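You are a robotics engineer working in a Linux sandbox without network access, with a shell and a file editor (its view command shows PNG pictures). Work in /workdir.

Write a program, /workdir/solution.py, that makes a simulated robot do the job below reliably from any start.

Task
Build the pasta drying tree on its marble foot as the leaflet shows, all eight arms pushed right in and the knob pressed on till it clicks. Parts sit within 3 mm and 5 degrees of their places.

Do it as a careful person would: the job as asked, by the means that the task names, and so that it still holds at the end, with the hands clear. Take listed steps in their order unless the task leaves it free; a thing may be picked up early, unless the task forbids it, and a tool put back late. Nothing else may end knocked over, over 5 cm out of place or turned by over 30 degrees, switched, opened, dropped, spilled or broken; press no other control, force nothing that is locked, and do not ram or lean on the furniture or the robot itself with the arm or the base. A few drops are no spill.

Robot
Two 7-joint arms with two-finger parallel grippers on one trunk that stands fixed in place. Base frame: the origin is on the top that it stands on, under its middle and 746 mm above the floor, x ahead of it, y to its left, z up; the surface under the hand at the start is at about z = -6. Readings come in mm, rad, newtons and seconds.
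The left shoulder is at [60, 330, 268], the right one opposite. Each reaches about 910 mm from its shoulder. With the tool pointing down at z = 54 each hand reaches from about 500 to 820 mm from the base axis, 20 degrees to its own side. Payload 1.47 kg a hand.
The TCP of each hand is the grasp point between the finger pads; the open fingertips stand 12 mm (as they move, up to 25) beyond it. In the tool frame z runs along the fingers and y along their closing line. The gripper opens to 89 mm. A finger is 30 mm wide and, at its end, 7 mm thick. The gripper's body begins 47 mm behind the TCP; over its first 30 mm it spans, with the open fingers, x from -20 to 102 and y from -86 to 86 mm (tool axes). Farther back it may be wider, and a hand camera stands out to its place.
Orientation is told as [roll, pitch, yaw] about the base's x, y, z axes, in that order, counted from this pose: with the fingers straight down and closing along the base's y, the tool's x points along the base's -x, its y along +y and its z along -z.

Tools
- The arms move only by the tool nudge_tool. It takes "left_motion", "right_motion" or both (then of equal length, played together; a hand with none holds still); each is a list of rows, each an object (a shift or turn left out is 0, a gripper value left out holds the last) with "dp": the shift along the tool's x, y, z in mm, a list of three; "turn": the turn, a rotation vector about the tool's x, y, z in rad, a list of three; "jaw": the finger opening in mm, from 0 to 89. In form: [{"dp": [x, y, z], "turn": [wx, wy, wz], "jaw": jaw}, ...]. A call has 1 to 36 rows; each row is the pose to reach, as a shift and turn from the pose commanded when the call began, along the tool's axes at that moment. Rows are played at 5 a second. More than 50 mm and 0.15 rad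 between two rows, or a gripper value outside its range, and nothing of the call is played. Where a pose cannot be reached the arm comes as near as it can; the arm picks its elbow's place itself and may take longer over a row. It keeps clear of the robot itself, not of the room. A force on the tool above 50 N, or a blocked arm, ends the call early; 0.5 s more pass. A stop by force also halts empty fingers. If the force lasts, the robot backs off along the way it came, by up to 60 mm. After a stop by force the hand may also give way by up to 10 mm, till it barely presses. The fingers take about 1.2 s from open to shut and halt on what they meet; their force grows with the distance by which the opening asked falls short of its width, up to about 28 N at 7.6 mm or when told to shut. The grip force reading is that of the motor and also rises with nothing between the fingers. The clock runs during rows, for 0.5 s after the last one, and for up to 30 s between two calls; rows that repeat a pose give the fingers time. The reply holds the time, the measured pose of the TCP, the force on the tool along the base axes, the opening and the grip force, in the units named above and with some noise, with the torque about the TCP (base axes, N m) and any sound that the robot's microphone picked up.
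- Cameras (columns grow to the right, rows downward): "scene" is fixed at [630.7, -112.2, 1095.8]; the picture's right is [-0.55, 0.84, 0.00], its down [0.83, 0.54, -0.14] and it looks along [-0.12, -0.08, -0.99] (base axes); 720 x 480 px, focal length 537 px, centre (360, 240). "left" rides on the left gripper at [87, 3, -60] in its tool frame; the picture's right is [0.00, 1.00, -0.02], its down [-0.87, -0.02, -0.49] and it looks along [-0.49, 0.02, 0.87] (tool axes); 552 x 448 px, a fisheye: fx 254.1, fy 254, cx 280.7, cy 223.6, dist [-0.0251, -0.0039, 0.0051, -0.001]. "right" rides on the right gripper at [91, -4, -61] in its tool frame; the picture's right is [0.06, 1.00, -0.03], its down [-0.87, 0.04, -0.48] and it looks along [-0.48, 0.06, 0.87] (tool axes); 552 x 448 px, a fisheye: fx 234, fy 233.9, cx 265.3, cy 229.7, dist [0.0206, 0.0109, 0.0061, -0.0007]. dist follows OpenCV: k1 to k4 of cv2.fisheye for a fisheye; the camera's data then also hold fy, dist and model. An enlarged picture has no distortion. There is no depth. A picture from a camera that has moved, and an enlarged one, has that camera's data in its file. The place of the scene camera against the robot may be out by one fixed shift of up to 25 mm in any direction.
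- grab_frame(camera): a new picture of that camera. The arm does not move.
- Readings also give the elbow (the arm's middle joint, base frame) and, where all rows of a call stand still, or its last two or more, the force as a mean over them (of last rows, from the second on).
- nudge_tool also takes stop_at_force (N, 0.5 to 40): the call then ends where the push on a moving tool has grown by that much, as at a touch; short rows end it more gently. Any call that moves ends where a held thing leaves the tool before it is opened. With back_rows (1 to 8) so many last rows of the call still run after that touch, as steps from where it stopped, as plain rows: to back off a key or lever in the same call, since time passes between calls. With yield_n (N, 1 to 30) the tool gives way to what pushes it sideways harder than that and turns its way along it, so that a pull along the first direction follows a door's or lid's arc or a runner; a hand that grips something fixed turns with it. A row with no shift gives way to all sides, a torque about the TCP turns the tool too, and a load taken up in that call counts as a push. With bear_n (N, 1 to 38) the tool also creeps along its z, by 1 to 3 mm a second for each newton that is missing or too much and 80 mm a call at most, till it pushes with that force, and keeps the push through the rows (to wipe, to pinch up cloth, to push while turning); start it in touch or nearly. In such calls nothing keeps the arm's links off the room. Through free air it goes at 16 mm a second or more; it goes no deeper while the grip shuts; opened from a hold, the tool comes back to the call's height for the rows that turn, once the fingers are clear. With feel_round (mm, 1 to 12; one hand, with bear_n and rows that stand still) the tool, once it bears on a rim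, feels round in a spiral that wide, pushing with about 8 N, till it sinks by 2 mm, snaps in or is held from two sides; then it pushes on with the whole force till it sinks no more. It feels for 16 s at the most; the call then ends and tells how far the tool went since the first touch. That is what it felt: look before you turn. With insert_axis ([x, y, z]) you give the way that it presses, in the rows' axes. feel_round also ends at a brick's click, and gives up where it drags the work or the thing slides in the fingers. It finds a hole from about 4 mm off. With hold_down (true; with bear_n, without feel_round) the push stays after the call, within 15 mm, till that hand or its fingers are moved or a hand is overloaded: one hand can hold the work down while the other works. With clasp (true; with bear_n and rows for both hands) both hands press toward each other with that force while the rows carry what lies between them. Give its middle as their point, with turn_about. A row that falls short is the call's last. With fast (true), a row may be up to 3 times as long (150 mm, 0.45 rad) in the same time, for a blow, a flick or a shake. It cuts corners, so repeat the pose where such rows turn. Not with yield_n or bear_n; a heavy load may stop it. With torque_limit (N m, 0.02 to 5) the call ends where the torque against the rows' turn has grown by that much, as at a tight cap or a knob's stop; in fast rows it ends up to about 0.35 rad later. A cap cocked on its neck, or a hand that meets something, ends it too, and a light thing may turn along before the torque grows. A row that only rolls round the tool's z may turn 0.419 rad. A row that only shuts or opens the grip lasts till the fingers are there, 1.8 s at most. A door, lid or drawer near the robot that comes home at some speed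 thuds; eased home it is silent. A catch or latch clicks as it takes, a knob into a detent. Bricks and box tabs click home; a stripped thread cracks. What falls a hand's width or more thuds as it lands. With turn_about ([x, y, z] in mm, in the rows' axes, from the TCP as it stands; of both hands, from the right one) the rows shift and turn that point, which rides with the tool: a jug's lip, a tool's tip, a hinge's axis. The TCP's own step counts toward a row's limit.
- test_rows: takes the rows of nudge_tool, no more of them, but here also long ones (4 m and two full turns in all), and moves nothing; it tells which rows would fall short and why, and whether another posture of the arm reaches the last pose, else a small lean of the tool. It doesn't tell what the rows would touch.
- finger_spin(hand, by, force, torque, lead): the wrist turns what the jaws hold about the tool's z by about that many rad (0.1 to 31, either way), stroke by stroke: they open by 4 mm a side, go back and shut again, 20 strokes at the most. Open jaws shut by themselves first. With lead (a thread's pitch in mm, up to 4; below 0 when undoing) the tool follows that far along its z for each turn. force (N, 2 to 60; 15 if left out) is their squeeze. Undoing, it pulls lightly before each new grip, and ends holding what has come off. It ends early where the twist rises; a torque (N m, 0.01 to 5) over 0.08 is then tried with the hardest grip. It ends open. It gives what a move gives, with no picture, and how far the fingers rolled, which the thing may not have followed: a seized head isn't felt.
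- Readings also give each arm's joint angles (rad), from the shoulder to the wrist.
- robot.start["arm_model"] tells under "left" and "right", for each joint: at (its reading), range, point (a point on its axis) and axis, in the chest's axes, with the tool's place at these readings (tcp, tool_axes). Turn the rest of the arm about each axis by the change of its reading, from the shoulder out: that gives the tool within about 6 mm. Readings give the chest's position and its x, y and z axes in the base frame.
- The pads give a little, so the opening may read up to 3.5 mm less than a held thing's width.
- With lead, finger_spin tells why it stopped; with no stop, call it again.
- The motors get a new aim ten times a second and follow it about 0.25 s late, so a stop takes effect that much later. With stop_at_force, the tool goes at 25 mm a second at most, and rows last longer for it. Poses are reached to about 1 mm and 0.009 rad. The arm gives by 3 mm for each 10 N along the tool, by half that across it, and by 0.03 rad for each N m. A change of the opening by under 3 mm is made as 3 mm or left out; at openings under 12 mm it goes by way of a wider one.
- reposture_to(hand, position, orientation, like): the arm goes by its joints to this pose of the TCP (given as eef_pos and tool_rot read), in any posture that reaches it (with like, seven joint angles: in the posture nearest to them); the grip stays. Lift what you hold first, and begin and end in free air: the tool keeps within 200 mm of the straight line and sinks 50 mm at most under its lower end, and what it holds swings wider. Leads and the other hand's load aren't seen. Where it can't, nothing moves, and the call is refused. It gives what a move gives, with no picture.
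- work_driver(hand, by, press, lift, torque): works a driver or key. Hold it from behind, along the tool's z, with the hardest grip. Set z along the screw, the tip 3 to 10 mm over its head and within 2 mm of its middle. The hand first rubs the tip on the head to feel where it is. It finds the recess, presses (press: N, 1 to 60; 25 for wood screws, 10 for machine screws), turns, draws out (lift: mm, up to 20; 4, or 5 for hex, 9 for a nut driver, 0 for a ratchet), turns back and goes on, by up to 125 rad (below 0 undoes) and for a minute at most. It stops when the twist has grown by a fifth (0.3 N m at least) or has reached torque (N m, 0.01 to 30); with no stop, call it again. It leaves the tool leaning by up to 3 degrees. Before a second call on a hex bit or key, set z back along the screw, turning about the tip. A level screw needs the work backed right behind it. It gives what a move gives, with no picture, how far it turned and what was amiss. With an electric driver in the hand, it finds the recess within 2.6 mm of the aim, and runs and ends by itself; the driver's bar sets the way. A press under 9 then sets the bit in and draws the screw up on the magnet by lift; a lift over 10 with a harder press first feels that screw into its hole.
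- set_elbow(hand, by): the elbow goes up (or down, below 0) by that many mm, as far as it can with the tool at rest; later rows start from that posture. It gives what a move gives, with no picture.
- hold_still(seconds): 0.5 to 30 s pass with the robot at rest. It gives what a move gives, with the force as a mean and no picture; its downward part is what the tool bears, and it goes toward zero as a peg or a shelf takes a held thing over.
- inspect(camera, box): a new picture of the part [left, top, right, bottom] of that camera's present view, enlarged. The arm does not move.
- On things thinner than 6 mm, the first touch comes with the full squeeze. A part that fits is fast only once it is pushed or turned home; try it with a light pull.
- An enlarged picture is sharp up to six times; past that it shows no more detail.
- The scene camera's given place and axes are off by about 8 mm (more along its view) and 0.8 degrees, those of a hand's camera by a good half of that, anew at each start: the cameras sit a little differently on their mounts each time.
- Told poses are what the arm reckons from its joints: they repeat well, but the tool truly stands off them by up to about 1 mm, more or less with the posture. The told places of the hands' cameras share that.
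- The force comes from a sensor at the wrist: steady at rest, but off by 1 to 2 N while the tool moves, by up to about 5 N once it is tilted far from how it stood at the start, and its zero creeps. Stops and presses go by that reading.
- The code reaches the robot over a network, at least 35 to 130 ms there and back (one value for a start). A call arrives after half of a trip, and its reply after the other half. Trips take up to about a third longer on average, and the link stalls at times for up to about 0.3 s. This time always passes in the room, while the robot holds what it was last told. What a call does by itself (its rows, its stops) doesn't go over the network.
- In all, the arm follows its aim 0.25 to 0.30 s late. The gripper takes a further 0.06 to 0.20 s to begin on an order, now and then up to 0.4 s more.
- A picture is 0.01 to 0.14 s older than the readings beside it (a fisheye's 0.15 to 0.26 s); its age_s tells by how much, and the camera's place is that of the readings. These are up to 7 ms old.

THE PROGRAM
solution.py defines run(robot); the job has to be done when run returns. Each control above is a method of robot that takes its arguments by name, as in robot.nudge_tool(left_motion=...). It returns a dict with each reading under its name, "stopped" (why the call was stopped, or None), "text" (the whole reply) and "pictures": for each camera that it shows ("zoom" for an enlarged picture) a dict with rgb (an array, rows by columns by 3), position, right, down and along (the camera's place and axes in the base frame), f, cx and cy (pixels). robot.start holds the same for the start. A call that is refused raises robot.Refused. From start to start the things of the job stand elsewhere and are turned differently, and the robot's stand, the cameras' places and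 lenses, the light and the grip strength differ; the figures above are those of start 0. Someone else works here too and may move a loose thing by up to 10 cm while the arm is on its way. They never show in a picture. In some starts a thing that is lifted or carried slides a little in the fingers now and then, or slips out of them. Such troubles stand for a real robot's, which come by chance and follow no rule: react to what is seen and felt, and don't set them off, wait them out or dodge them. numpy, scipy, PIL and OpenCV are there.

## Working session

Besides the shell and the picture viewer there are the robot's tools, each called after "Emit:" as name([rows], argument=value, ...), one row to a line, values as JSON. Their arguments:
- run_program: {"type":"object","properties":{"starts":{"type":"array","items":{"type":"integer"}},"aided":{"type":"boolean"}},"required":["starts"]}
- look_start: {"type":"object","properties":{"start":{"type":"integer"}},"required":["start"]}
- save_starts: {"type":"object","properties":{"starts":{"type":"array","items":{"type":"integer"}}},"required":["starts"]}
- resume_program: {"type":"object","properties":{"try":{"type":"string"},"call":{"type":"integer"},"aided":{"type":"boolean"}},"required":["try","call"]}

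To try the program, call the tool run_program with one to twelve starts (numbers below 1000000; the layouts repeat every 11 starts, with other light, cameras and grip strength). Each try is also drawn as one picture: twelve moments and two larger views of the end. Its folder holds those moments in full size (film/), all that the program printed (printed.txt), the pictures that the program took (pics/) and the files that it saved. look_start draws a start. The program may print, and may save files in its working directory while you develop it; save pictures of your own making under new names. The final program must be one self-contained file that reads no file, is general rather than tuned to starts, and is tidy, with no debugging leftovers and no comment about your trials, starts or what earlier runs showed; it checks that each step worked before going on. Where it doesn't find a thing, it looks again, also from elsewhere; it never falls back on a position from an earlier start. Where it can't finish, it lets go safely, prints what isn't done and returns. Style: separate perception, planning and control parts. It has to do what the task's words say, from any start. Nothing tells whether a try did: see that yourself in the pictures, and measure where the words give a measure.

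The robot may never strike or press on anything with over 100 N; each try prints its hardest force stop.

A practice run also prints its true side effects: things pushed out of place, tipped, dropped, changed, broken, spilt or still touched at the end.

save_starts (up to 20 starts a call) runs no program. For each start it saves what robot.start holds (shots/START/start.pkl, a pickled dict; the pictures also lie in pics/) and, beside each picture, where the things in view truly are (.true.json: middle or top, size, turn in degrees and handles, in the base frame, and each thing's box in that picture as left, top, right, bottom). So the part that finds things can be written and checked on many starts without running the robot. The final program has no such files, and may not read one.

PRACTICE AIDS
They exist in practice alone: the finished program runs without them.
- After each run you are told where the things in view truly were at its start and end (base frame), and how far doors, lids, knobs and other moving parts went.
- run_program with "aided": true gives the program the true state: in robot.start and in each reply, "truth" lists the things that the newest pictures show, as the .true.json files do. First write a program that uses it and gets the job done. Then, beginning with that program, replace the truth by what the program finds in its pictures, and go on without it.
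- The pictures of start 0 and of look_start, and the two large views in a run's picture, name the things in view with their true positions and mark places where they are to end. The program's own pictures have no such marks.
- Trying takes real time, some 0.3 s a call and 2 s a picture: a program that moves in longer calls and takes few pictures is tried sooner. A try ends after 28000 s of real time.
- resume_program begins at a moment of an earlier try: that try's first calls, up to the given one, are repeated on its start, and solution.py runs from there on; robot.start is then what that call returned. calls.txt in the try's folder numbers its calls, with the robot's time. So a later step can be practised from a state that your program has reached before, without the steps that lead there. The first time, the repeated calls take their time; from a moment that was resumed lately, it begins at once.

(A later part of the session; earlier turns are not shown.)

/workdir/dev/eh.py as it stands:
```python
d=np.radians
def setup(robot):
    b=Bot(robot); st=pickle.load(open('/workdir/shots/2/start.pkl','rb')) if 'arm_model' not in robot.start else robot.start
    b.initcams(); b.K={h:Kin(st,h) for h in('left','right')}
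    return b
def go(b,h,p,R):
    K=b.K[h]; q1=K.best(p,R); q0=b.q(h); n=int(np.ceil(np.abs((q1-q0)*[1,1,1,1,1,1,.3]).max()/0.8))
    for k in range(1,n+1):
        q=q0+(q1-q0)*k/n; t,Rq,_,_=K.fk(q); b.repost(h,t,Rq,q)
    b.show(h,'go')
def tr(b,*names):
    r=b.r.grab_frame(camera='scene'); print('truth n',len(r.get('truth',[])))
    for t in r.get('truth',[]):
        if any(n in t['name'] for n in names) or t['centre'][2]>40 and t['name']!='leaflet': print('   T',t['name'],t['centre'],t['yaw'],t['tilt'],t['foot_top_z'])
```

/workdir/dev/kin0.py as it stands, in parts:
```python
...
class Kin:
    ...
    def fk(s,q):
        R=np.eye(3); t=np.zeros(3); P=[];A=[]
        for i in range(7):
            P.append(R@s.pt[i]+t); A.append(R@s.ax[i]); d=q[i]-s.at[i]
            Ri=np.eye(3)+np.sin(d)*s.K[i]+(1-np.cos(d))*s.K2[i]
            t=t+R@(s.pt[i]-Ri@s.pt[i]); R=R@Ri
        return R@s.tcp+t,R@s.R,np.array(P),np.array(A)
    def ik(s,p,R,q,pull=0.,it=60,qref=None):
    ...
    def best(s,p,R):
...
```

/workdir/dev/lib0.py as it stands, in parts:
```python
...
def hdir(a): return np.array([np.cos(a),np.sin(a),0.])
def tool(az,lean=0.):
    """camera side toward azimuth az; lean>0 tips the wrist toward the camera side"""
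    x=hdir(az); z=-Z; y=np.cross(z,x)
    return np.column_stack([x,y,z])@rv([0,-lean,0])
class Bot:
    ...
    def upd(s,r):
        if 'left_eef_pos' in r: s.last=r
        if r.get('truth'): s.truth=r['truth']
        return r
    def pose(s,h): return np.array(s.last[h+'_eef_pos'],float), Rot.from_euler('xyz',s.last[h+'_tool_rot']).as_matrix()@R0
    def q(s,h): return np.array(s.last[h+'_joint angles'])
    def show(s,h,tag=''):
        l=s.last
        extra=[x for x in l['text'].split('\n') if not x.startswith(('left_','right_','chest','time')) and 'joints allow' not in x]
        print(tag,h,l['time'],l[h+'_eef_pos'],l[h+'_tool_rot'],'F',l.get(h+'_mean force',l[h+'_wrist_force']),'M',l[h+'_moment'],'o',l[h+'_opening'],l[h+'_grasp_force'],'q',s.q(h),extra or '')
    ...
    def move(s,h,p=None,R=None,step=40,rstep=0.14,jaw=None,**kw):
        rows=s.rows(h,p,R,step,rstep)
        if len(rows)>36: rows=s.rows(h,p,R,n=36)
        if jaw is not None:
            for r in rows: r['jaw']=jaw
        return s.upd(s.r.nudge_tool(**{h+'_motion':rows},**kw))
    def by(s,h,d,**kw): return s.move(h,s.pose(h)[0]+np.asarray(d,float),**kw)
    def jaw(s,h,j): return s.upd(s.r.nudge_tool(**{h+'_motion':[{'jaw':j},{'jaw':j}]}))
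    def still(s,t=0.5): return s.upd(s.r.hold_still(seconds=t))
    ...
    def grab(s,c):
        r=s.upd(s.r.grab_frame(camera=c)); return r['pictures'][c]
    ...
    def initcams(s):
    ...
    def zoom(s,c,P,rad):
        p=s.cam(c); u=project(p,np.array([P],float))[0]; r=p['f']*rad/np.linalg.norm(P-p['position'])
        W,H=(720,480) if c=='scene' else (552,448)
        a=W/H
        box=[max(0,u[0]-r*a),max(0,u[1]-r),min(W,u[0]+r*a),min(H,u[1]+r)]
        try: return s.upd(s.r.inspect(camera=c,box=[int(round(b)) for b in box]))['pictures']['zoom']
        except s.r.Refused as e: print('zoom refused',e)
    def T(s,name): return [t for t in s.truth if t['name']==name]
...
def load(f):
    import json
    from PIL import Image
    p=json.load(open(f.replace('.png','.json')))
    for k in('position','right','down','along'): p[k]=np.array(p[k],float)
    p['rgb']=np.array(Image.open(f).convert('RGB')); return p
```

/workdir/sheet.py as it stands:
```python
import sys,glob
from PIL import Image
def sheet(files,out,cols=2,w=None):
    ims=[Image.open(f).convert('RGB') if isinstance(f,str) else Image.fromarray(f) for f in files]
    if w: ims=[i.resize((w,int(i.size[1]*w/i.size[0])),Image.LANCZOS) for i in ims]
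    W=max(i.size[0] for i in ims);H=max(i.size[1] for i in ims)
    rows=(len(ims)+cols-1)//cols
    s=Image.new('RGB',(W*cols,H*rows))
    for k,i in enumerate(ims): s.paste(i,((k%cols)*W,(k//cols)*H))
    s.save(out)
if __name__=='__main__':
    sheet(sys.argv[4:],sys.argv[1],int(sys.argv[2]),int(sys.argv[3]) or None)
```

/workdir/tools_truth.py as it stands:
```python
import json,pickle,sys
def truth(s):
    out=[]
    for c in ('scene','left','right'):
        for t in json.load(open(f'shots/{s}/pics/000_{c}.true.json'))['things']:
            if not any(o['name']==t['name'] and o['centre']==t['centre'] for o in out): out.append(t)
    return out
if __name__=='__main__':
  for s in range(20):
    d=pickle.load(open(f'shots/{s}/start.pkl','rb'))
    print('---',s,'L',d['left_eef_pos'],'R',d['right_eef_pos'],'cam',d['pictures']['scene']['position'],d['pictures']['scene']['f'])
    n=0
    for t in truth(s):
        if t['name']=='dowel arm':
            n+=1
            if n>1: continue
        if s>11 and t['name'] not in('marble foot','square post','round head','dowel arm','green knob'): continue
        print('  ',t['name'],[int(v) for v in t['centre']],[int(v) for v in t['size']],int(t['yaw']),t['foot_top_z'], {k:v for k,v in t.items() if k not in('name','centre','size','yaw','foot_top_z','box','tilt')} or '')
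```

Emit:
resume_program(try="012_start2", call=103, aided=true)

```text
start 2: the program ran to its end; ended at 144 s after 36 calls; force stops 0; side effects: yd tree head is still touched; yd tree arm5 is still touched; picture: runs/014_start2/film.png
truly, at the start (base frame, mm): marble foot middle [366.0, -98.0, 6.0], turned 26.0 degrees; square post middle [376.0, 114.0, 6.0], turned 41.0 degrees; round head middle [484.0, -317.0, 30.0], turned 143.0 degrees; dowel arm middle [678.0, -294.0, 10.0], turned -135.0 degrees; dowel arm middle [664.0, -272.0, 10.0], turned -135.0 degrees; dowel arm middle [623.0, -239.0, 10.0], turned -135.0 degrees; dowel arm middle [595.0, -211.0, 10.0], turned -135.0 degrees; dowel arm middle [224.0, 126.0, 10.0], turned -139.0 degrees; dowel arm middle [198.0, 156.0, 10.0], turned -139.0 degrees; dowel arm middle [172.0, 186.0, 10.0], turned -139.0 degrees; dowel arm middle [138.0, 232.0, 6.0], turned -145.0 degrees; green knob middle [182.0, -158.0, 8.0], turned 26.0 degrees; dowel rest middle [636.0, -253.0, 2.0], turned 135.0 degrees; leaflet middle [335.0, -579.0, 124.0], turned 128.0 degrees; dowel rest middle [185.0, 171.0, 2.0], turned 131.0 degrees
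truly, at the end (base frame, mm): marble foot middle [366.0, -98.0, 6.0], turned 26.0 degrees; square post middle [369.0, -94.0, 84.0], turned -154.0 degrees; round head middle [373.0, -89.0, 186.0], turned 115.0 degrees; dowel arm middle [678.0, -294.0, 10.0], turned -135.0 degrees; dowel arm middle [664.0, -272.0, 10.0], turned -135.0 degrees; dowel arm middle [623.0, -239.0, 10.0], turned -135.0 degrees; dowel arm middle [595.0, -211.0, 10.0], turned -135.0 degrees; dowel arm middle [406.0, 7.0, 189.0], turned -108.0 degrees; dowel arm middle [200.0, 156.0, 10.0], turned -138.0 degrees; dowel arm middle [175.0, 187.0, 10.0], turned -138.0 degrees; dowel arm middle [108.0, 273.0, -1.0], turned -142.0 degrees; green knob middle [182.0, -158.0, 8.0], turned 26.0 degrees; dowel rest middle [187.0, 171.0, 2.0], turned 131.0 degrees; dowel rest middle [636.0, -253.0, 2.0], turned 135.0 degrees
4.6 0.0 0.2 [-0.58, -0.05, -0.85] [-0.09, -0.03, 0.05] [-0.29, -0.07, 0.17] 27.5 []
-6.3 0.0 -0.8 [-0.67, 0.11, -1.79] [-0.09, -0.02, 0.04] [-0.13, 0.02, 0.17] 27.5 []
-6.4 0.5 -0.7 [0.64, 2.93, -1.63] [-0.06, -0.06, 0.12] [-1.76, -2.39, 1.04] 27.5 []
-7.3 0.0 -0.3 [0.93, 4.95, -1.38] [-0.05, -0.05, 0.06] [-2.23, -3.92, 1.71] 27.5 []
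-7.2 0.3 -0.4 [1.42, 7.99, -1.1] [0.06, -0.03, -0.02] [-2.68, -6.91, 2.08] 27.5 []
-7.4 0.4 -0.7 [1.88, 10.97, 0.29] [0.04, -0.04, -0.05] [-3.35, -9.57, 3.37] 27.5 []
-7.8 0.0 -0.7 [2.01, 14.03, 0.87] [0.06, -0.06, -0.08] [-3.6, -12.44, 4.34] 27.5 []
-9.0 0.3 -0.6 [2.29, 15.25, 1.21] [0.1, -0.04, -0.13] [-3.88, -13.59, 4.78] 27.5 []
-9.1 0.4 -0.6 [2.96, 17.41, 1.24] [0.16, -0.09, -0.12] [-4.51, -15.56, 5.5] 27.5 []
-9.1 0.8 -0.8 [3.81, 20.47, 2.27] [0.17, -0.04, -0.18] [-5.58, -18.58, 8.19] 27.5 []
-9.4 0.9 -0.8 [4.03, 23.23, 2.71] [0.22, -0.02, -0.27] [-5.65, -20.78, 8.52] 27.5 []
-10.1 1.4 -0.9 [5.05, 25.05, 2.1] [0.24, -0.05, -0.23] [-6.74, -22.81, 9.19] 27.5 []
-10.4 1.4 -1.0 [5.41, 27.53, 2.44] [0.27, -0.03, -0.27] [-6.89, -24.76, 9.52] 27.5 []
-15.2 3.5 -1.3 [5.07, 22.23, 1.04] [0.22, -0.11, -0.1] [-6.41, -20.89, 8.02] 27.5 []
-15.1 3.9 -1.3 [5.13, 25.75, 1.86] [0.2, -0.05, -0.18] [-6.77, -23.7, 8.52] 27.5 []
-15.8 4.0 -2.0 [5.22, 28.01, 1.55] [0.29, -0.08, -0.22] [-6.95, -25.56, 9.69] 27.5 []
-24.8 8.1 -0.6 [3.94, 17.0, 0.44] [0.18, -0.14, -0.01] [-4.93, -17.42, 7.11] 27.5 []
-25.4 8.0 -0.5 [3.5, 19.51, 1.79] [0.15, -0.08, -0.07] [-4.8, -18.96, 7.07] 27.5 []
-25.2 8.3 -0.8 [3.99, 22.6, 2.21] [0.18, -0.08, -0.1] [-5.33, -22.03, 8.99] 27.5 []
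-25.6 8.2 -1.3 [5.14, 25.2, 2.14] [0.26, -0.09, -0.1] [-6.3, -24.28, 9.8] 27.5 []
-25.7 8.7 -2.3 [6.05, 27.27, 1.13] [0.34, -0.14, -0.08] [-7.48, -26.79, 10.63] 27.3 []
-27.3 9.1 -2.4 [6.16, 27.79, 0.6] [0.41, -0.13, -0.11] [-7.45, -27.55, 10.73] 27.3 []
-33.4 12.3 -1.5 [5.08, 21.19, 0.32] [0.32, -0.1, -0.04] [-6.91, -22.58, 8.96] 27.5 []
-33.4 12.5 -1.6 [5.2, 24.83, 0.73] [0.31, -0.09, -0.09] [-7.16, -24.44, 9.26] 27.5 []
-33.5 12.9 -2.1 [6.09, 27.15, 0.55] [0.39, -0.11, -0.1] [-7.83, -26.71, 10.05] 27.5 []
-35.0 12.7 -2.3 [6.67, 27.71, 0.34] [0.41, -0.14, -0.08] [-8.19, -27.24, 10.34] 27.5 []
truth n 14
   T square post [369.0, -94.0, 84.0] -154.0 176 [0.0, 169.0]
   T round head [373.0, -89.0, 186.0] 115.0 4 [146.0, 226.0]
   T dowel arm [406.0, 7.0, 189.0] -108.0 5 [177.0, 201.0]
```

```bash
cd /workdir; P=runs/014_start2/pics; cat > dev/m1.py <<'E'
import sys,glob; sys.path.insert(0,'dev'); sys.path.insert(0,'.')
from lib0 import *
from PIL import Image
from sheet import sheet
im=np.array(Image.open('runs/004_start9/pics/005_zoom.png').convert('RGB'))
o=np.array([720,480])
src=np.float32(np.array([[830,695],[1162,508],[1270,716],[963,913]])-o)
H=cv2.getPerspectiveTransform(src,np.float32([[0,0],[1000,0],[1000,680],[0,680]]))
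w=cv2.warpPerspective(im,H,(1000,680),flags=cv2.INTER_CUBIC)
fs=sorted(glob.glob('runs/014_start2/pics/*.png'))[-1:]
a=np.array(Image.open(fs[0]).convert('RGB')); a=np.vstack([a,np.zeros((680-448,552,3),np.uint8)])
Image.fromarray(np.hstack([w,a])).save('pics/a.png')
E
python3 dev/m1.py
```

```text
(no output)
```

View /workdir/pics/a.png

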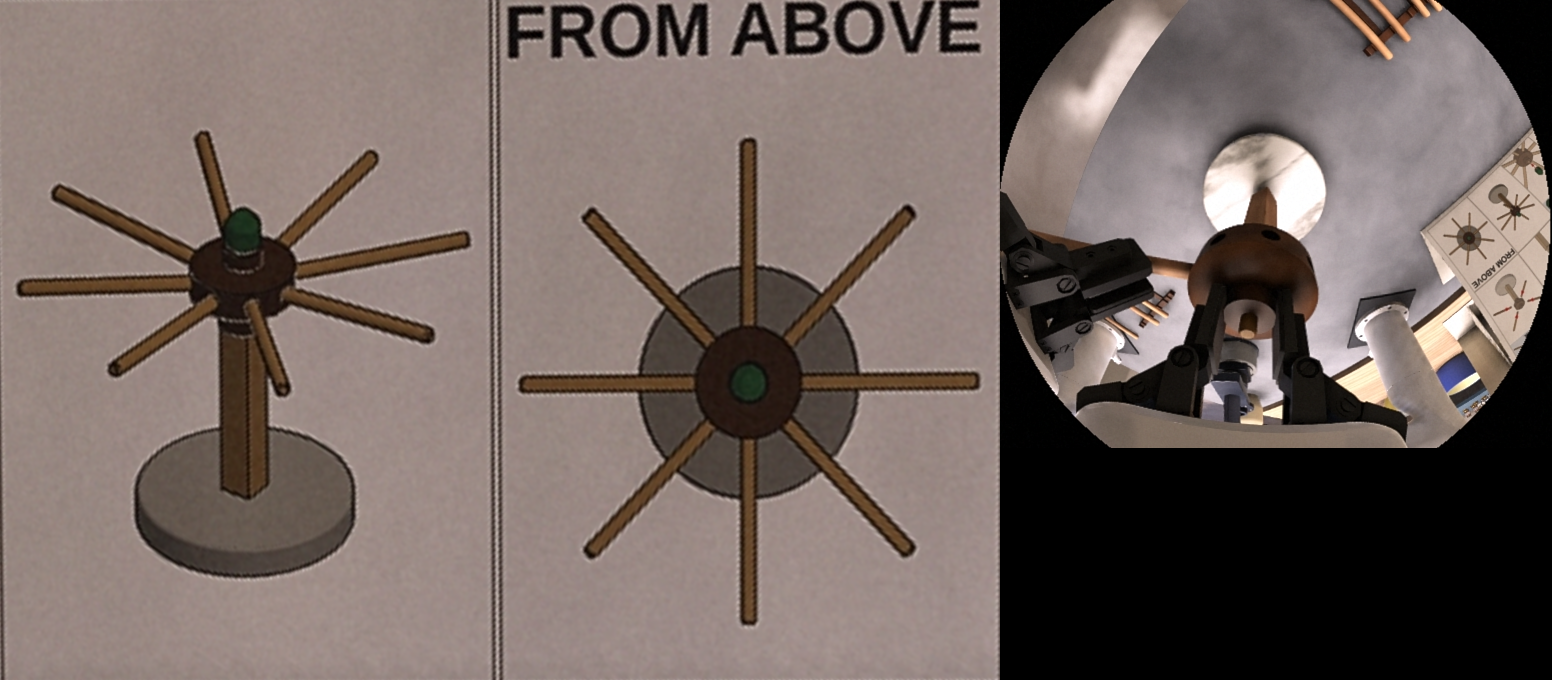

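```bash
cd /workdir; sed -n '119,130p' runs/012_start2/calls.txt | tr '\n' ';'; cat > dev/e7.py <<'E'
def run(robot):
    b=Bot(robot); b.still(); b.initcams(); s=0.931; T=-6.; h='left'; o='right'
    az=d(71); t=d(8); out=hdir(az)*np.cos(t)+Z*np.sin(t); hole=np.array([366,-98,149+40*s])+hdir(az)*40*s
    end=np.array([400,1,194.])+74.5*(hdir(az)*np.cos(d(7))+Z*np.sin(d(7)))
    tip=np.array([0,0,25.]); o0=b.pose(o)[0]
    def rep(): 
        p,R=b.pose(h); e=p+R@tip-end
        print('%.1f'%(e@out),'%.1f'%((b.pose(o)[0]-o0)@out),'%.1f'%(e@np.cross(out,R[:,1])),b.last[h+'_mean force'],b.last[o+'_mean force'])
    def both(k):
        r=b.upd(robot.nudge_tool(left_motion=[{'dp':(b.pose(h)[1].T@-out*k).tolist()}]*3,right_motion=[{'dp':(b.pose(o)[1].T@hdir(az)*np.clip(-(b.pose(o)[0]-o0)@out,-1,1)).tolist()}]*3))
        print([x for x in r['text'].split('\n') if not x.startswith(('left','right','chest','time'))] or '',end='')
    R=tool(az+np.pi,d(-90)+t)
    b.by(h,out*90); b.jaw(h,0)
    b.move(h,end+out*25-R@tip,R);b.move(h,end+out*3-R@tip,R,step=10); b.still(); rep()
    for k in range(20):
        both(2.5); rep()
        if np.linalg.norm(b.last[h+'_mean force'])>42: break
    tr(b); b.zoom('scene',hole,120); b.grab(o)
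E
cat dev/lib0.py dev/kin0.py dev/eh.py dev/e7.py > solution.py
```

```text
119 120.0 s hold_still;120 120.1 s inspect;121 120.2 s grab_frame;122 121.0 s nudge_tool;123 122.4 s nudge_tool;124 123.4 s nudge_tool;125 123.5 s grab_frame;126 124.9 s nudge_tool;127 125.9 s nudge_tool;128 128.6 s hold_still;129 128.6 s grab_frame;130 128.7 s inspect;
```

Emit:
resume_program(try="012_start2", call=125, aided=true)

```text
start 2: the program ran to its end; ended at 156 s after 31 calls; force stops 0; side effects: yd tree head is still touched; yd tree arm5 is still touched; picture: runs/015_start2/film.png
truly, at the start (base frame, mm): marble foot middle [366.0, -98.0, 6.0], turned 26.0 degrees; square post middle [376.0, 114.0, 6.0], turned 41.0 degrees; round head middle [484.0, -317.0, 30.0], turned 143.0 degrees; dowel arm middle [678.0, -294.0, 10.0], turned -135.0 degrees; dowel arm middle [664.0, -272.0, 10.0], turned -135.0 degrees; dowel arm middle [623.0, -239.0, 10.0], turned -135.0 degrees; dowel arm middle [595.0, -211.0, 10.0], turned -135.0 degrees; dowel arm middle [224.0, 126.0, 10.0], turned -139.0 degrees; dowel arm middle [198.0, 156.0, 10.0], turned -139.0 degrees; dowel arm middle [172.0, 186.0, 10.0], turned -139.0 degrees; dowel arm middle [138.0, 232.0, 6.0], turned -145.0 degrees; green knob middle [182.0, -158.0, 8.0], turned 26.0 degrees; dowel rest middle [636.0, -253.0, 2.0], turned 135.0 degrees; leaflet middle [335.0, -579.0, 124.0], turned 128.0 degrees; dowel rest middle [185.0, 171.0, 2.0], turned 131.0 degrees
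truly, at the end (base frame, mm): marble foot middle [366.0, -98.0, 6.0], turned 26.0 degrees; square post middle [366.0, -100.0, 84.0], turned -154.0 degrees; round head middle [367.0, -102.0, 186.0], turned 116.0 degrees; dowel arm middle [678.0, -294.0, 10.0], turned -135.0 degrees; dowel arm middle [664.0, -272.0, 10.0], turned -135.0 degrees; dowel arm middle [623.0, -239.0, 10.0], turned -135.0 degrees; dowel arm middle [595.0, -211.0, 10.0], turned -135.0 degrees; dowel arm middle [399.0, -17.0, 190.0], turned -110.0 degrees; dowel arm middle [200.0, 156.0, 10.0], turned -138.0 degrees; dowel arm middle [175.0, 187.0, 10.0], turned -138.0 degrees; dowel arm middle [108.0, 273.0, -1.0], turned -142.0 degrees; green knob middle [182.0, -158.0, 8.0], turned 26.0 degrees; dowel rest middle [187.0, 171.0, 2.0], turned 131.0 degrees; dowel rest middle [636.0, -253.0, 2.0], turned 135.0 degrees
2.5 0.0 0.0 [-0.53, 0.34, -1.02] [-0.52, 0.12, 0.02]
-0.0 0.0 0.1 [-0.44, 0.15, -0.96] [-0.57, 0.12, 0.04]
-1.2 -0.5 0.4 [1.03, 2.26, -0.8] [-1.38, -1.81, 0.21]
-2.1 -1.1 -0.1 [1.75, 4.96, -0.14] [-1.79, -4.2, 1.21]
-2.2 -0.6 -0.7 [2.84, 8.77, 0.2] [-2.81, -7.6, 1.77]
-2.9 -1.2 -0.2 [3.4, 11.01, 0.28] [-3.57, -9.53, 2.86]
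-2.4 -0.7 -0.8 [4.26, 13.55, 0.82] [-4.41, -11.83, 4.08]
-3.3 -1.2 -0.9 [5.09, 16.07, 1.35] [-5.16, -13.57, 5.17]
-3.5 -1.2 -1.4 [6.18, 19.28, 1.62] [-6.29, -16.08, 6.19]
-4.8 -1.0 -1.0 [7.26, 21.12, 1.74] [-7.13, -17.62, 6.95]
-7.3 0.3 -1.0 [7.01, 20.61, 1.9] [-7.06, -18.23, 7.3]
-9.3 0.1 -0.5 [7.1, 21.1, 1.75] [-7.08, -18.48, 7.34]
-11.3 0.0 -1.3 [6.92, 21.42, 1.54] [-7.1, -18.72, 7.44]
-12.6 -0.3 -1.1 [7.9, 23.32, 1.73] [-7.69, -19.77, 7.86]
-13.6 -1.0 -0.9 [8.63, 25.15, 1.69] [-8.38, -21.23, 8.4]
-15.4 -0.7 -1.8 [8.98, 25.57, 1.65] [-8.65, -22.27, 8.6]
-16.4 -0.7 -1.7 [9.98, 28.41, 1.39] [-9.43, -24.65, 9.32]
-17.6 -0.6 -2.3 [10.43, 29.77, 1.56] [-10.21, -25.93, 10.04]
-18.6 -0.8 -2.4 [10.68, 32.0, 2.32] [-10.03, -27.11, 10.27]
-18.4 -0.7 -2.7 [12.14, 35.3, 2.43] [-11.51, -30.11, 11.39]
-19.0 -1.2 -2.5 [12.67, 37.33, 3.22] [-11.7, -31.42, 11.79]
truth n 14
   T square post [366.0, -100.0, 84.0] -154.0 178 [0.0, 168.0]
   T round head [367.0, -102.0, 186.0] 116.0 2 [149.0, 223.0]
   T dowel arm [399.0, -17.0, 190.0] -110.0 5 [179.0, 202.0]
```

```bash
cd /workdir
cat > dev/e7.py <<'E'
def run(robot):
    b=Bot(robot); b.still(); b.initcams(); s=0.931; T=-6.; h='left'; o='right'
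    az=d(71); t=d(6); out=hdir(az)*np.cos(t)+Z*np.sin(t); hole=np.array([366,-97.5,149+40*s])+hdir(az)*40*s
    p,R=b.pose(h); tip=R.T@(hole+out*5-p); o0,Ro=b.pose(o)
    t=d(8); R=tool(az+np.pi,d(-50)+t); out=hdir(az)*np.cos(t)+Z*np.sin(t); lat=np.cross(Z,hdir(az)); up=np.cross(out,lat)
    for a,u in ((0,-0.7),(1.5,-0.7),(2.2,-0.7),(3,-0.7),(-1.5,-0.7),(-2.2,-0.7),(-3,-0.7),(0,0.8),(0,1.5),(0,2.3),(0,-2.2),(0,-3),(0,-3.7)):
        g=hole+out*4+lat*a+up*u-R@tip
        b.move(h,g,R,step=10); b.move(o,o0,Ro); b.move(h,g,R); e0=b.pose(h)[0]+b.pose(h)[1]@tip-hole
        b.by(h,-out*9.5,step=2); b.still(); p,Rc=b.pose(h); e=p+Rc@tip-hole
        print(a,u,np.array([e0@lat,e0@up]),'depth %.1f'%(-(e-(b.pose(o)[0]-o0))@out),np.array([out,lat,up])@(np.array(b.last[h+'_mean force'])-[-0.5,0,-0.85]))
        b.by(h,out*10,step=4)
E
cat dev/lib0.py dev/kin0.py dev/eh.py dev/e7.py > solution.py
```

```text
(no output)
```

Emit:
resume_program(try="012_start2", call=103, aided=true)

```text
start 2: the program ran to its end; ended at 192 s after 82 calls; force stops 0; side effects: yd tree head is still touched; yd tree arm5 is still touched; picture: runs/016_start2/film.png
truly, at the start (base frame, mm): marble foot middle [366.0, -98.0, 6.0], turned 26.0 degrees; square post middle [376.0, 114.0, 6.0], turned 41.0 degrees; round head middle [484.0, -317.0, 30.0], turned 143.0 degrees; dowel arm middle [678.0, -294.0, 10.0], turned -135.0 degrees; dowel arm middle [664.0, -272.0, 10.0], turned -135.0 degrees; dowel arm middle [623.0, -239.0, 10.0], turned -135.0 degrees; dowel arm middle [595.0, -211.0, 10.0], turned -135.0 degrees; dowel arm middle [224.0, 126.0, 10.0], turned -139.0 degrees; dowel arm middle [198.0, 156.0, 10.0], turned -139.0 degrees; dowel arm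 middle [172.0, 186.0, 10.0], turned -139.0 degrees; dowel arm middle [138.0, 232.0, 6.0], turned -145.0 degrees; green knob middle [182.0, -158.0, 8.0], turned 26.0 degrees; dowel rest middle [636.0, -253.0, 2.0], turned 135.0 degrees; leaflet middle [335.0, -579.0, 124.0], turned 128.0 degrees; dowel rest middle [185.0, 171.0, 2.0], turned 131.0 degrees
truly, at the end (base frame, mm): marble foot middle [366.0, -98.0, 6.0], turned 26.0 degrees; square post middle [366.0, -97.0, 84.0], turned -154.0 degrees; round head middle [366.0, -97.0, 185.0], turned 116.0 degrees; dowel arm middle [678.0, -294.0, 10.0], turned -135.0 degrees; dowel arm middle [664.0, -272.0, 10.0], turned -135.0 degrees; dowel arm middle [623.0, -239.0, 10.0], turned -135.0 degrees; dowel arm middle [595.0, -211.0, 10.0], turned -135.0 degrees; dowel arm middle [404.0, 13.0, 193.0], turned -109.0 degrees; dowel arm middle [200.0, 156.0, 10.0], turned -138.0 degrees; dowel arm middle [175.0, 187.0, 10.0], turned -138.0 degrees; dowel arm middle [108.0, 273.0, -1.0], turned -142.0 degrees; green knob middle [182.0, -158.0, 8.0], turned 26.0 degrees; dowel rest middle [187.0, 171.0, 2.0], turned 131.0 degrees; dowel rest middle [636.0, -253.0, 2.0], turned 135.0 degrees
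0 -0.7 [ 0.94 -1.47] depth 5.4 [ 0.19 -0.18 -0.01]
1.5 -0.7 [1.67 0.28] depth 4.8 [ 0.79 -1.01 -1.45]
2.2 -0.7 [ 3.13 -1.4 ] depth 3.2 [ 2.38 -1.76 -0.15]
3 -0.7 [ 3.89 -1.02] depth 3.4 [ 3.01 -1.4  -0.26]
-1.5 -0.7 [-1.5   0.28] depth 3.4 [ 2.7   1.62 -0.08]
-2.2 -0.7 [-2.98 -0.66] depth 0.9 [6.25 0.77 0.84]
-3 -0.7 [-2.64 -1.28] depth 0.4 [6.02 1.13 1.11]
0 0.8 [0.11 1.05] depth 4.9 [ 0.34 -0.12 -1.35]
0 1.5 [0.61 2.2 ] depth 5.8 [ 0.22 -0.25 -2.23]
0 2.3 [-0.43  2.61] depth 5.6 [-0.04  0.43 -0.41]
0 -2.2 [-0.45 -1.88] depth 1.7 [3.51 0.6  1.3 ]
0 -3 [ 1.3  -2.49] depth 2.0 [4.51 1.25 0.  ]
0 -3.7 [-0.29 -4.69] depth 1.6 [ 4.53  0.57 -0.3 ]
```

```bash
cd /workdir; cat > dev/e7.py <<'E'
def run(robot):
    b=setup(robot) if b'' else Bot(robot); b.still(); h='left'; o='right'
    K=Kin(pickle.load(open('/workdir/shots/2/start.pkl','rb')),h)
    p,R=b.pose(h); out=hdir(d(71)); pc=p.copy()
    def step(v,n=1,hold=0):
        nonlocal pc
        q0=b.q(h)
        rows=[{'dp':(R.T@v*k/n).tolist()} for k in range(1,n+1)]; rows+=rows[-1:]*hold
        b.upd(robot.nudge_tool(left_motion=rows)); pc=pc+v
        pm,Rm=b.pose(h); q=b.q(h); t,Rf,_,_=K.fk(q); qc,_=K.ik(t+pc-pm,R@Rm.T@Rf,q)
        print(v,hold,'err',pm-pc,(Rot.from_matrix(Rm@R.T).as_rotvec()*1000).round(),'dq',((q-q0)*1000).round(),'qerr',((q-qc)*1000).round())
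    step(out*30,2)
    for k in range(3): step(out*0.)
    for k in range(3): step(out*5.)
    for k in range(4): step(-out*5.)
    step(-out*5.,hold=8)
    for k in range(5): step(Z*0.3)
    for k in range(4): step(-Z*0.3)
    b.still(3); print(b.pose(h)[0]-pc)
E
cat dev/lib0.py dev/kin0.py dev/eh.py dev/e7.py > solution.py
```

```text
(no output)
```

Emit:
resume_program(try="012_start2", call=103)

```text
start 2: the program ran to its end; ended at 131 s after 23 calls; force stops 0; side effects: yd tree head is still touched; yd tree arm5 is still touched; picture: runs/017_start2/film.png
truly, at the start (base frame, mm): marble foot middle [366.0, -98.0, 6.0], turned 26.0 degrees; square post middle [376.0, 114.0, 6.0], turned 41.0 degrees; round head middle [484.0, -317.0, 30.0], turned 143.0 degrees; dowel arm middle [678.0, -294.0, 10.0], turned -135.0 degrees; dowel arm middle [664.0, -272.0, 10.0], turned -135.0 degrees; dowel arm middle [623.0, -239.0, 10.0], turned -135.0 degrees; dowel arm middle [595.0, -211.0, 10.0], turned -135.0 degrees; dowel arm middle [224.0, 126.0, 10.0], turned -139.0 degrees; dowel arm middle [198.0, 156.0, 10.0], turned -139.0 degrees; dowel arm middle [172.0, 186.0, 10.0], turned -139.0 degrees; dowel arm middle [138.0, 232.0, 6.0], turned -145.0 degrees; green knob middle [182.0, -158.0, 8.0], turned 26.0 degrees; dowel rest middle [636.0, -253.0, 2.0], turned 135.0 degrees; leaflet middle [335.0, -579.0, 124.0], turned 128.0 degrees; dowel rest middle [185.0, 171.0, 2.0], turned 131.0 degrees
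truly, at the end (base frame, mm): marble foot middle [366.0, -98.0, 6.0], turned 26.0 degrees; square post middle [366.0, -98.0, 84.0], turned -154.0 degrees; round head middle [366.0, -97.0, 185.0], turned 116.0 degrees; dowel arm middle [678.0, -294.0, 10.0], turned -135.0 degrees; dowel arm middle [664.0, -272.0, 10.0], turned -135.0 degrees; dowel arm middle [623.0, -239.0, 10.0], turned -135.0 degrees; dowel arm middle [595.0, -211.0, 10.0], turned -135.0 degrees; dowel arm middle [410.0, 33.0, 195.0], turned -109.0 degrees; dowel arm middle [200.0, 156.0, 10.0], turned -138.0 degrees; dowel arm middle [175.0, 187.0, 10.0], turned -138.0 degrees; dowel arm middle [108.0, 273.0, -1.0], turned -142.0 degrees; green knob middle [182.0, -158.0, 8.0], turned 26.0 degrees; dowel rest middle [187.0, 171.0, 2.0], turned 131.0 degrees; dowel rest middle [636.0, -253.0, 2.0], turned 135.0 degrees
 0.03  0.53 -0.3 ] [0. 0. 0.] dq [-38.   0. -39.  -5. -32.  51. -40.] qerr [-1.  0. -1.  1. -0.  0. -1.]
[0. 0. 0.] 0 err [ 0.33  0.63 -0.1 ] [0. 0. 0.] dq [ 0.  0. -1.  0.  0.  0.  2.] qerr [-1.  1. -1. -0. -1.  1. -1.]
[0. 0. 0.] 0 err [0.23 0.63 0.  ] [0. 0. 0.] dq [0. 0. 0. 0. 0. 0. 0.] qerr [-1.  0. -1. -0. -1.  1. -1.]
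[0. 0. 0.] 0 err [0.33 0.63 0.  ] [0. 0. 0.] dq [0. 0. 0. 0. 0. 0. 0.] qerr [-1.  0. -1. -1. -1.  1. -1.]
[1.63 4.73 0.  ] 0 err [ 0.31  0.01 -0.1 ] [-1.  2. -2.] dq [-7.  2. -6. -4. -5.  9. -7.] qerr [-1.  4. -1. -3. -0.  4. -2.]
[1.63 4.73 0.  ] 0 err [-0.22  0.38 -0.3 ] [-1.  2. -2.] dq [-7. -2. -7.  2. -5.  7. -7.] qerr [-1.  2. -1. -1. -0.  4. -3.]
[1.63 4.73 0.  ] 0 err [ 0.05  0.95 -0.5 ] [0. 0. 0.] dq [-5.  2. -7. -4. -6.  8. -5.] qerr [-1.  0. -1.  1. -0.  1. -2.]
[-1.63 -4.73 -0.  ] 0 err [-0.02  0.38 -0.2 ] [-1.  2. -1.] dq [ 5. -2.  7.  2.  6. -8.  5.] qerr [-1.  2. -1. -1.  0.  3. -2.]
[-1.63 -4.73 -0.  ] 0 err [ 0.01  0.71 -0.1 ] [0. 0. 0.] dq [ 7.  0.  7.  2.  5. -7.  7.] qerr [-1. -0. -1.  1. -1.  1. -1.]
[-1.63 -4.73 -0.  ] 0 err [ 0.13  0.93 -0.2 ] [0. 0. 0.] dq [ 5. -2.  6.  2.  5. -9.  5.] qerr [-1. -0. -1.  1. -1.  1. -2.]
[-1.63 -4.73 -0.  ] 0 err [ 0.26  0.86 -0.3 ] [ 0.  1. -1.] dq [ 7.  0.  7.  1.  5. -9.  7.] qerr [-1.  2. -1. -2. -2.  3. -1.]
[-1.63 -4.73 -0.  ] 8 err [-0.31  0.49 -0.4 ] [0. 0. 0.] dq [ 5.  0.  7.  2.  6. -8.  7.] qerr [-0. -1. -0.  2.  0. -0. -1.]
[0.  0.  0.3] 0 err [-0.31  0.49 -0.7 ] [0. 0. 0.] dq [0. 0. 0. 0. 0. 0. 0.] qerr [-0. -0. -0.  2.  0. -1. -2.]
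[0.  0.  0.3] 0 err [-0.11  0.79  0.2 ] [0. 0. 0.] dq [ 0. -1.  0.  0.  0.  1.  2.] qerr [-1. -1. -1.  1. -1.  2. -1.]
[0.  0.  0.3] 0 err [-0.21  0.79 -0.2 ] [0. 0. 0.] dq [0. 0. 0. 0. 0. 0. 0.] qerr [-1. -1. -1.  2. -0.  1. -1.]
[0.  0.  0.3] 0 err [-0.21  0.79 -0.5 ] [0. 0. 0.] dq [0. 0. 0. 0. 0. 0. 0.] qerr [-1. -1. -1.  2. -0.  0. -2.]
[0.  0.  0.3] 0 err [-0.41  0.49  0.1 ] [0. 0. 0.] dq [ 0. -2.  0. -2. -2.  2.  2.] qerr [-0. -2. -0.  2. -0.  1. -0.]
[-0.  -0.  -0.3] 0 err [-0.41  0.49  0.2 ] [0. 0. 0.] dq [0. 0. 0. 0. 0. 0. 0.] qerr [-0. -2. -0.  2. -0.  1. -0.]
[-0.  -0.  -0.3] 0 err [-0.41  0.39 -0.6 ] [-1.  2. -1.] dq [ 0.  2.  0.  2.  2. -2. -4.] qerr [-1.  1. -1.  1.  1.  2. -3.]
[-0.  -0.  -0.3] 0 err [-0.41  0.49 -0.2 ] [0. 0. 0.] dq [0. 0. 0. 0. 0. 0. 0.] qerr [-0. -1. -0.  2.  0.  0. -1.]
[-0.  -0.  -0.3] 0 err [-0.41  0.49  0.1 ] [0. 0. 0.] dq [0. 0. 0. 0. 0. 0. 0.] qerr [-0. -2. -0.  2. -0.  1. -0.]
[-0.41  0.49  0.1 ]
```

```bash
cd /workdir
cat > dev/e7.py <<'E'
def run(robot):
    b=Bot(robot); b.still(); b.initcams(); s=0.931; T=-6.; h='left'; o='right'
    st=pickle.load(open('/workdir/shots/2/start.pkl','rb')); b.K={h:Kin(st,h) for h in('left','right')}
    b.by(h,[0,120,30])
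    Rh=tool(d(0)); top=np.array([366,-97.5,149+53*s+26.])
    go(b,o,top+Z*60,Rh); b.jaw(o,45); b.move(o,top,Rh,step=10); b.jaw(o,0)
    for k in range(3):
        b.upd(robot.nudge_tool(right_motion=[{'turn':[0,0,0.08*j]} for j in (1,2,3)])); print(b.last[o+'_moment'],b.last[o+'_wrist_force'])
    tr(b,'foot')
    b.jaw(o,89); b.by(o,[0,0,-22],step=10); b.jaw(o,0); b.show(o,'disc')
    for k in range(3):
        b.upd(robot.nudge_tool(right_motion=[{'turn':[0,0,0.08*j]} for j in (1,2,3,4,5)])); print(b.last[o+'_moment'],b.last[o+'_wrist_force'])
    tr(b,'foot')
    b.jaw(o,89); b.by(o,[0,0,70]); tr(b)
    R=tool(d(60)); g=np.array([182,-158,T+31.]); go(b,o,[200,-170,280],R); b.jaw(o,50); b.move(o,g+Z*60); b.move(o,g,R,step=10); b.jaw(o,0); b.show(o,'knob'); b.grab(o)
    b.move(o,g+Z*260); b.move(o,[366,-97.5,290]); b.zoom(h,np.array([366,-97.5,265]),30); b.move(o,[366,-97.5,221+31+3],step=10)
    for k in range(18):
        r=b.upd(robot.nudge_tool(right_motion=[{'dp':[0,0,1.5]}]*3)); print(b.pose(o)[0],b.last[o+'_mean force'],[x for x in r['text'].split('\n') if not x.startswith(('left','right','chest','time'))] or '')
        if b.last[o+'_mean force'][2]>38: break
    tr(b,'foot')
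E
cat dev/lib0.py dev/kin0.py dev/eh.py dev/e7.py > solution.py
```

```text
(no output)
```

Emit:
resume_program(try="010_start2", call=83, aided=true)

```text
start 2: the program ran to its end; ended at 144 s after 52 calls; force stops 0; side effects: yd tree knob is still touched; picture: runs/018_start2/film.png
truly, at the start (base frame, mm): marble foot middle [366.0, -98.0, 6.0], turned 26.0 degrees; square post middle [376.0, 114.0, 6.0], turned 41.0 degrees; round head middle [484.0, -317.0, 30.0], turned 143.0 degrees; dowel arm middle [678.0, -294.0, 10.0], turned -135.0 degrees; dowel arm middle [664.0, -272.0, 10.0], turned -135.0 degrees; dowel arm middle [623.0, -239.0, 10.0], turned -135.0 degrees; dowel arm middle [595.0, -211.0, 10.0], turned -135.0 degrees; dowel arm middle [224.0, 126.0, 10.0], turned -139.0 degrees; dowel arm middle [198.0, 156.0, 10.0], turned -139.0 degrees; dowel arm middle [172.0, 186.0, 10.0], turned -139.0 degrees; dowel arm middle [138.0, 232.0, 6.0], turned -145.0 degrees; green knob middle [182.0, -158.0, 8.0], turned 26.0 degrees; dowel rest middle [636.0, -253.0, 2.0], turned 135.0 degrees; leaflet middle [335.0, -579.0, 124.0], turned 128.0 degrees; dowel rest middle [185.0, 171.0, 2.0], turned 131.0 degrees
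truly, at the end (base frame, mm): marble foot middle [366.0, -97.0, 6.0], turned -43.0 degrees; square post middle [366.0, -97.0, 84.0], turned 136.0 degrees; round head middle [367.0, -96.0, 185.0], turned 44.0 degrees; dowel arm middle [678.0, -294.0, 10.0], turned -135.0 degrees; dowel arm middle [664.0, -272.0, 10.0], turned -135.0 degrees; dowel arm middle [623.0, -239.0, 10.0], turned -135.0 degrees; dowel arm middle [595.0, -211.0, 10.0], turned -135.0 degrees; dowel arm middle [224.0, 126.0, 10.0], turned -139.0 degrees; dowel arm middle [198.0, 156.0, 10.0], turned -139.0 degrees; dowel arm middle [172.0, 186.0, 10.0], turned -139.0 degrees; dowel arm middle [138.0, 232.0, 6.0], turned -145.0 degrees; green knob middle [368.0, -96.0, 224.0], turned 26.0 degrees; dowel rest middle [185.0, 171.0, 2.0], turned 131.0 degrees; dowel rest middle [636.0, -253.0, 2.0], turned 135.0 degrees
go right 84.0 [365.6, -97.6, 284.5] [-0.002, -0.002, 3.142] F [-0.5, 0.0, -0.1] M [0.01, -0.07, 0.0] o 59.9 0.1 q [ 0.62 -0.32  0.02  2.2   0.01  1.26  0.64] 
[0.01, -0.06, 0.32] [-0.4, -0.2, 0.0]
[-0.01, -0.02, 0.29] [-0.3, 0.1, 0.1]
[-0.01, -0.03, 0.38] [-0.3, 0.0, 0.0]
truth n 14
   T marble foot [366.0, -98.0, 6.0] 24.0 0 [-6.0, 18.0]
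   T square post [366.0, -98.0, 84.0] -159.0 180 [0.0, 167.0]
   T round head [366.0, -97.0, 185.0] 109.0 0 [149.0, 221.0]
disc right 97.5 [365.9, -97.3, 202.1] [-0.003, 0.0, 2.421] F [-0.35, -0.04, 0.14] M [0.01, -0.05, 0.0] o 79.9 27.6 q [ 0.51 -0.26  0.13  2.39  0.04  1.01  1.34] 
[0.03, -0.17, 0.38] [0.4, 0.2, -0.2]
[0.04, -0.07, 0.39] [-0.5, 1.1, 0.0]
[0.0, -0.08, 0.37] [-0.3, 0.1, -0.1]
truth n 14
   T marble foot [366.0, -97.0, 6.0] -43.0 0 [-6.0, 18.0]
   T square post [366.0, -97.0, 84.0] 134.0 180 [0.0, 167.0]
   T round head [366.0, -97.0, 185.0] 42.0 0 [149.0, 221.0]
truth n 14
   T square post [366.0, -97.0, 84.0] 135.0 180 [0.0, 167.0]
   T round head [366.0, -97.0, 185.0] 43.0 0 [149.0, 221.0]
go right 109.8 [199.6, -169.9, 279.9] [-0.002, -0.003, -2.094] F [-0.5, 0.0, -0.2] M [0.01, -0.07, 0.0] o 88.8 0.1 q [ 0.86 -0.96 -0.01  2.62 -0.01  1.49 -0.19] 
knob right 116.6 [181.5, -157.6, 24.4] [0.002, 0.0, -2.095] F [-0.3, 0.01, 0.23] M [0.01, -0.03, 0.0] o 25.7 27.7 q [ 0.91 -0.41  0.09  3.16  0.09  0.4  -0.14] 
[365.5 -97.3 254.4] [-0.21, -0.02, 0.08] 
[365.6 -97.4 253.1] [-0.23, 0.0, -0.02] 
[365.7 -98.2 251.1] [-0.28, -0.01, -0.09] 
[365.8 -98.1 250.1] [-0.21, 0.05, 0.03] 
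[365.7 -97.7 248.1] [-0.15, 0.22, -0.01] 
[365.7 -97.7 247. ] [-0.22, 0.17, -0.1] 
[365.7 -97.9 245.2] [-0.37, 0.15, -0.16] 
[365.8 -97.9 244. ] [-0.32, 0.26, -0.13] 
[365.8 -97.8 242. ] [-0.17, 0.18, 0.81] 
[365.9 -97.7 241.9] [-0.26, 0.04, 2.46] 
[365.8 -97.3 241.9] [-0.26, -0.38, 5.61] 
[366.2 -97.1 241.9] [-0.75, -0.22, 7.18] 
[366.8 -96.6 241.9] [-0.94, -0.37, 10.01] 
[367.3 -96.3 241.9] [-1.2, -0.26, 11.73] 
[367.1 -96.3 241.9] [-1.04, -0.43, 13.2] 
[367.5 -96.3 241.5] [-1.22, -0.16, 15.78] 
[367.6 -95.6 240.1] [-1.32, -0.22, 16.02] ['heard: snap']
[367.9 -95.9 239. ] [-1.43, 0.01, 16.37] 
truth n 14
   T marble foot [366.0, -97.0, 6.0] -43.0 0 [-6.0, 18.0]
   T square post [366.0, -97.0, 84.0] 136.0 179 [0.0, 168.0]
   T round head [367.0, -96.0, 185.0] 44.0 1 [148.0, 222.0]
   T green knob [368.0, -96.0, 224.0] 26.0 1 [210.0, 238.0]
```

```bash
cd /workdir
cat > dev/e7.py <<'E'
def run(robot):
    b=setup(robot)
    go(b,'left',[300,60,330],tool(d(20),d(50))); b.grab('left')
    go(b,'left',[130,210,400],tool(d(50),d(-10))); b.grab('left')
    go(b,'left',[-40,250,330],tool(d(115),d(45))); b.grab('left')
    go(b,'right',[330,-200,420],tool(d(20),d(0))); b.grab('right')
    go(b,'right',[330,-200,420],tool(d(90),d(20))); b.grab('right')
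    go(b,'right',[250,-150,420],tool(d(20),d(-25))); b.grab('right')
E
cat > dev/m2.py <<'E'
exec(open('dev/lib0.py').read()); exec(open('dev/kin0.py').read())
st=pickle.load(open('shots/8/start.pkl','rb')); d=np.radians
k=Kin(st,'left')
for p,R in (([300,60,330],tool(d(20),d(50))),([130,210,400],tool(d(50),d(-10))),([-40,250,330],tool(d(115),d(45))),([130,150,400],tool(d(-60),d(0))),([-100,130,330],tool(d(150),d(30)))): print(k.best(p,R))
E
python3 dev/m2.py
```

```text
[ 0.43  0.   -0.    1.88  0.6   1.9   0.78]
[ 1.33 -1.    0.    2.26 -0.15  1.99  2.15]
None
[ 1.2  -0.9   0.    2.24  0.    1.81  0.15]
[ 2.68 -0.6   0.    2.32 -0.43  1.71 -0.98]
```

```bash
cd /workdir; cat > dev/e7.py <<'E'
def run(robot):
    b=setup(robot)
    go(b,'left',[300,60,330],tool(d(20),d(50))); b.grab('left')
    go(b,'left',[160,180,400],tool(d(100),d(20)))
    go(b,'left',[-80,150,400],tool(d(150),d(45))); b.grab('left')
    go(b,'right',[330,-200,420],tool(d(20),d(0))); b.grab('right')
    go(b,'right',[330,-200,420],tool(d(90),d(20))); b.grab('right')
    go(b,'right',[250,-150,420],tool(d(20),d(-25))); b.grab('right')
    b.grab('scene')
E
cat dev/lib0.py dev/kin0.py dev/eh.py dev/e7.py > solution.py
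```

```text
(no output)
```

Emit:
run_program(starts=[8])

```text
start 8: the program ran to its end; ended at 24 s after 16 calls; force stops 0; side effects: none; picture: runs/019_start8/film.png
truly, at the start (base frame, mm): marble foot middle [158.0, 18.0, 5.0], turned 85.0 degrees; square post middle [325.0, 115.0, 5.0], turned 158.0 degrees; round head middle [85.0, -130.0, 31.0], turned -32.0 degrees; dowel arm middle [208.0, -333.0, 9.0], turned 144.0 degrees; dowel arm middle [233.0, -299.0, 9.0], turned 144.0 degrees; dowel arm middle [258.0, -265.0, 9.0], turned 144.0 degrees; dowel arm middle [283.0, -232.0, 9.0], turned 144.0 degrees; dowel arm middle [363.0, 278.0, 9.0], turned -162.0 degrees; dowel arm middle [350.0, 318.0, 9.0], turned -162.0 degrees; dowel arm middle [337.0, 358.0, 9.0], turned -162.0 degrees; dowel arm middle [324.0, 398.0, 9.0], turned -162.0 degrees; green knob middle [195.0, 220.0, 6.0], turned -131.0 degrees; dowel rest middle [245.0, -282.0, 1.0], turned 54.0 degrees; dowel rest middle [344.0, 338.0, 1.0], turned 108.0 degrees
truly, at the end (base frame, mm): marble foot middle [158.0, 18.0, 5.0], turned 85.0 degrees; square post middle [325.0, 115.0, 5.0], turned 158.0 degrees; round head middle [85.0, -130.0, 31.0], turned -32.0 degrees; dowel arm middle [208.0, -333.0, 9.0], turned 144.0 degrees; dowel arm middle [233.0, -299.0, 9.0], turned 144.0 degrees; dowel arm middle [258.0, -265.0, 9.0], turned 144.0 degrees; dowel arm middle [283.0, -232.0, 9.0], turned 144.0 degrees; dowel arm middle [363.0, 278.0, 9.0], turned -162.0 degrees; dowel arm middle [350.0, 318.0, 9.0], turned -162.0 degrees; dowel arm middle [337.0, 358.0, 9.0], turned -162.0 degrees; dowel arm middle [324.0, 398.0, 9.0], turned -162.0 degrees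; green knob middle [195.0, 220.0, 6.0], turned -131.0 degrees; dowel rest middle [245.0, -282.0, 1.0], turned 54.0 degrees
go left 5.2 [300.0, 59.8, 330.0] [0.005, -0.871, -2.796] F [0.2, -0.2, -0.2] M [0.02, 0.05, -0.03] o 88.9 0.1 q [ 0.58  0.   -0.15  1.88  0.6   1.9   0.78] ['head pan, tilt: [0.03, 1.089]']
go left 9.0 [160.0, 180.4, 399.5] [0.0, -0.353, -1.393] F [0.2, -0.3, 0.1] M [0.06, 0.02, -0.01] o 88.9 0.0 q [ 0.59 -1.23  0.02  2.43  0.27  1.68  2.41] ['head pan, tilt: [0.03, 1.089]']
go left 15.3 [-79.6, 150.6, 399.8] [-0.003, -0.785, -0.525] F [0.2, 0.2, 0.0] M [-0.01, 0.02, -0.03] o 88.9 0.0 q [ 2.8  -0.55  0.07  2.17 -0.58  2.04 -0.94] ['head pan, tilt: [0.03, 1.089]']
go right 19.0 [330.0, -199.8, 419.9] [0.001, 0.0, -2.793] F [0.0, 0.0, -0.2] M [-0.01, 0.0, 0.0] o 88.9 0.1 q [ 0.44 -0.54  0.01  1.98  0.    1.7   0.1 ] ['head pan, tilt: [0.03, 1.089]']
go right 21.2 [330.0, -200.0, 420.0] [0.002, -0.347, -1.572] F [0.3, 0.3, -0.1] M [-0.05, 0.05, -0.01] o 88.9 0.1 q [ 0.69 -0.39  0.    1.87 -0.28  1.88 -0.94] ['head pan, tilt: [0.03, 1.089]']
go right 24.0 [249.6, -150.0, 420.0] [0.003, 0.438, -2.792] F [0.6, 0.1, 0.2] M [0.0, 0.1, 0.03] o 88.9 0.0 q [ 1.02 -1.   -0.01  2.36 -0.28  1.44  0.65] ['head pan, tilt: [0.03, 1.089]']
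```

```bash
cd /workdir; P=runs/019_start8/pics; ls $P/*.png | tail -6; python3 sheet.py pics/a.png 3 552 $(ls $P/*.png | tail -6)
```

```text
runs/019_start8/pics/004_left.png
runs/019_start8/pics/011_left.png
runs/019_start8/pics/014_right.png
runs/019_start8/pics/016_right.png
runs/019_start8/pics/019_right.png
runs/019_start8/pics/020_scene.png
```

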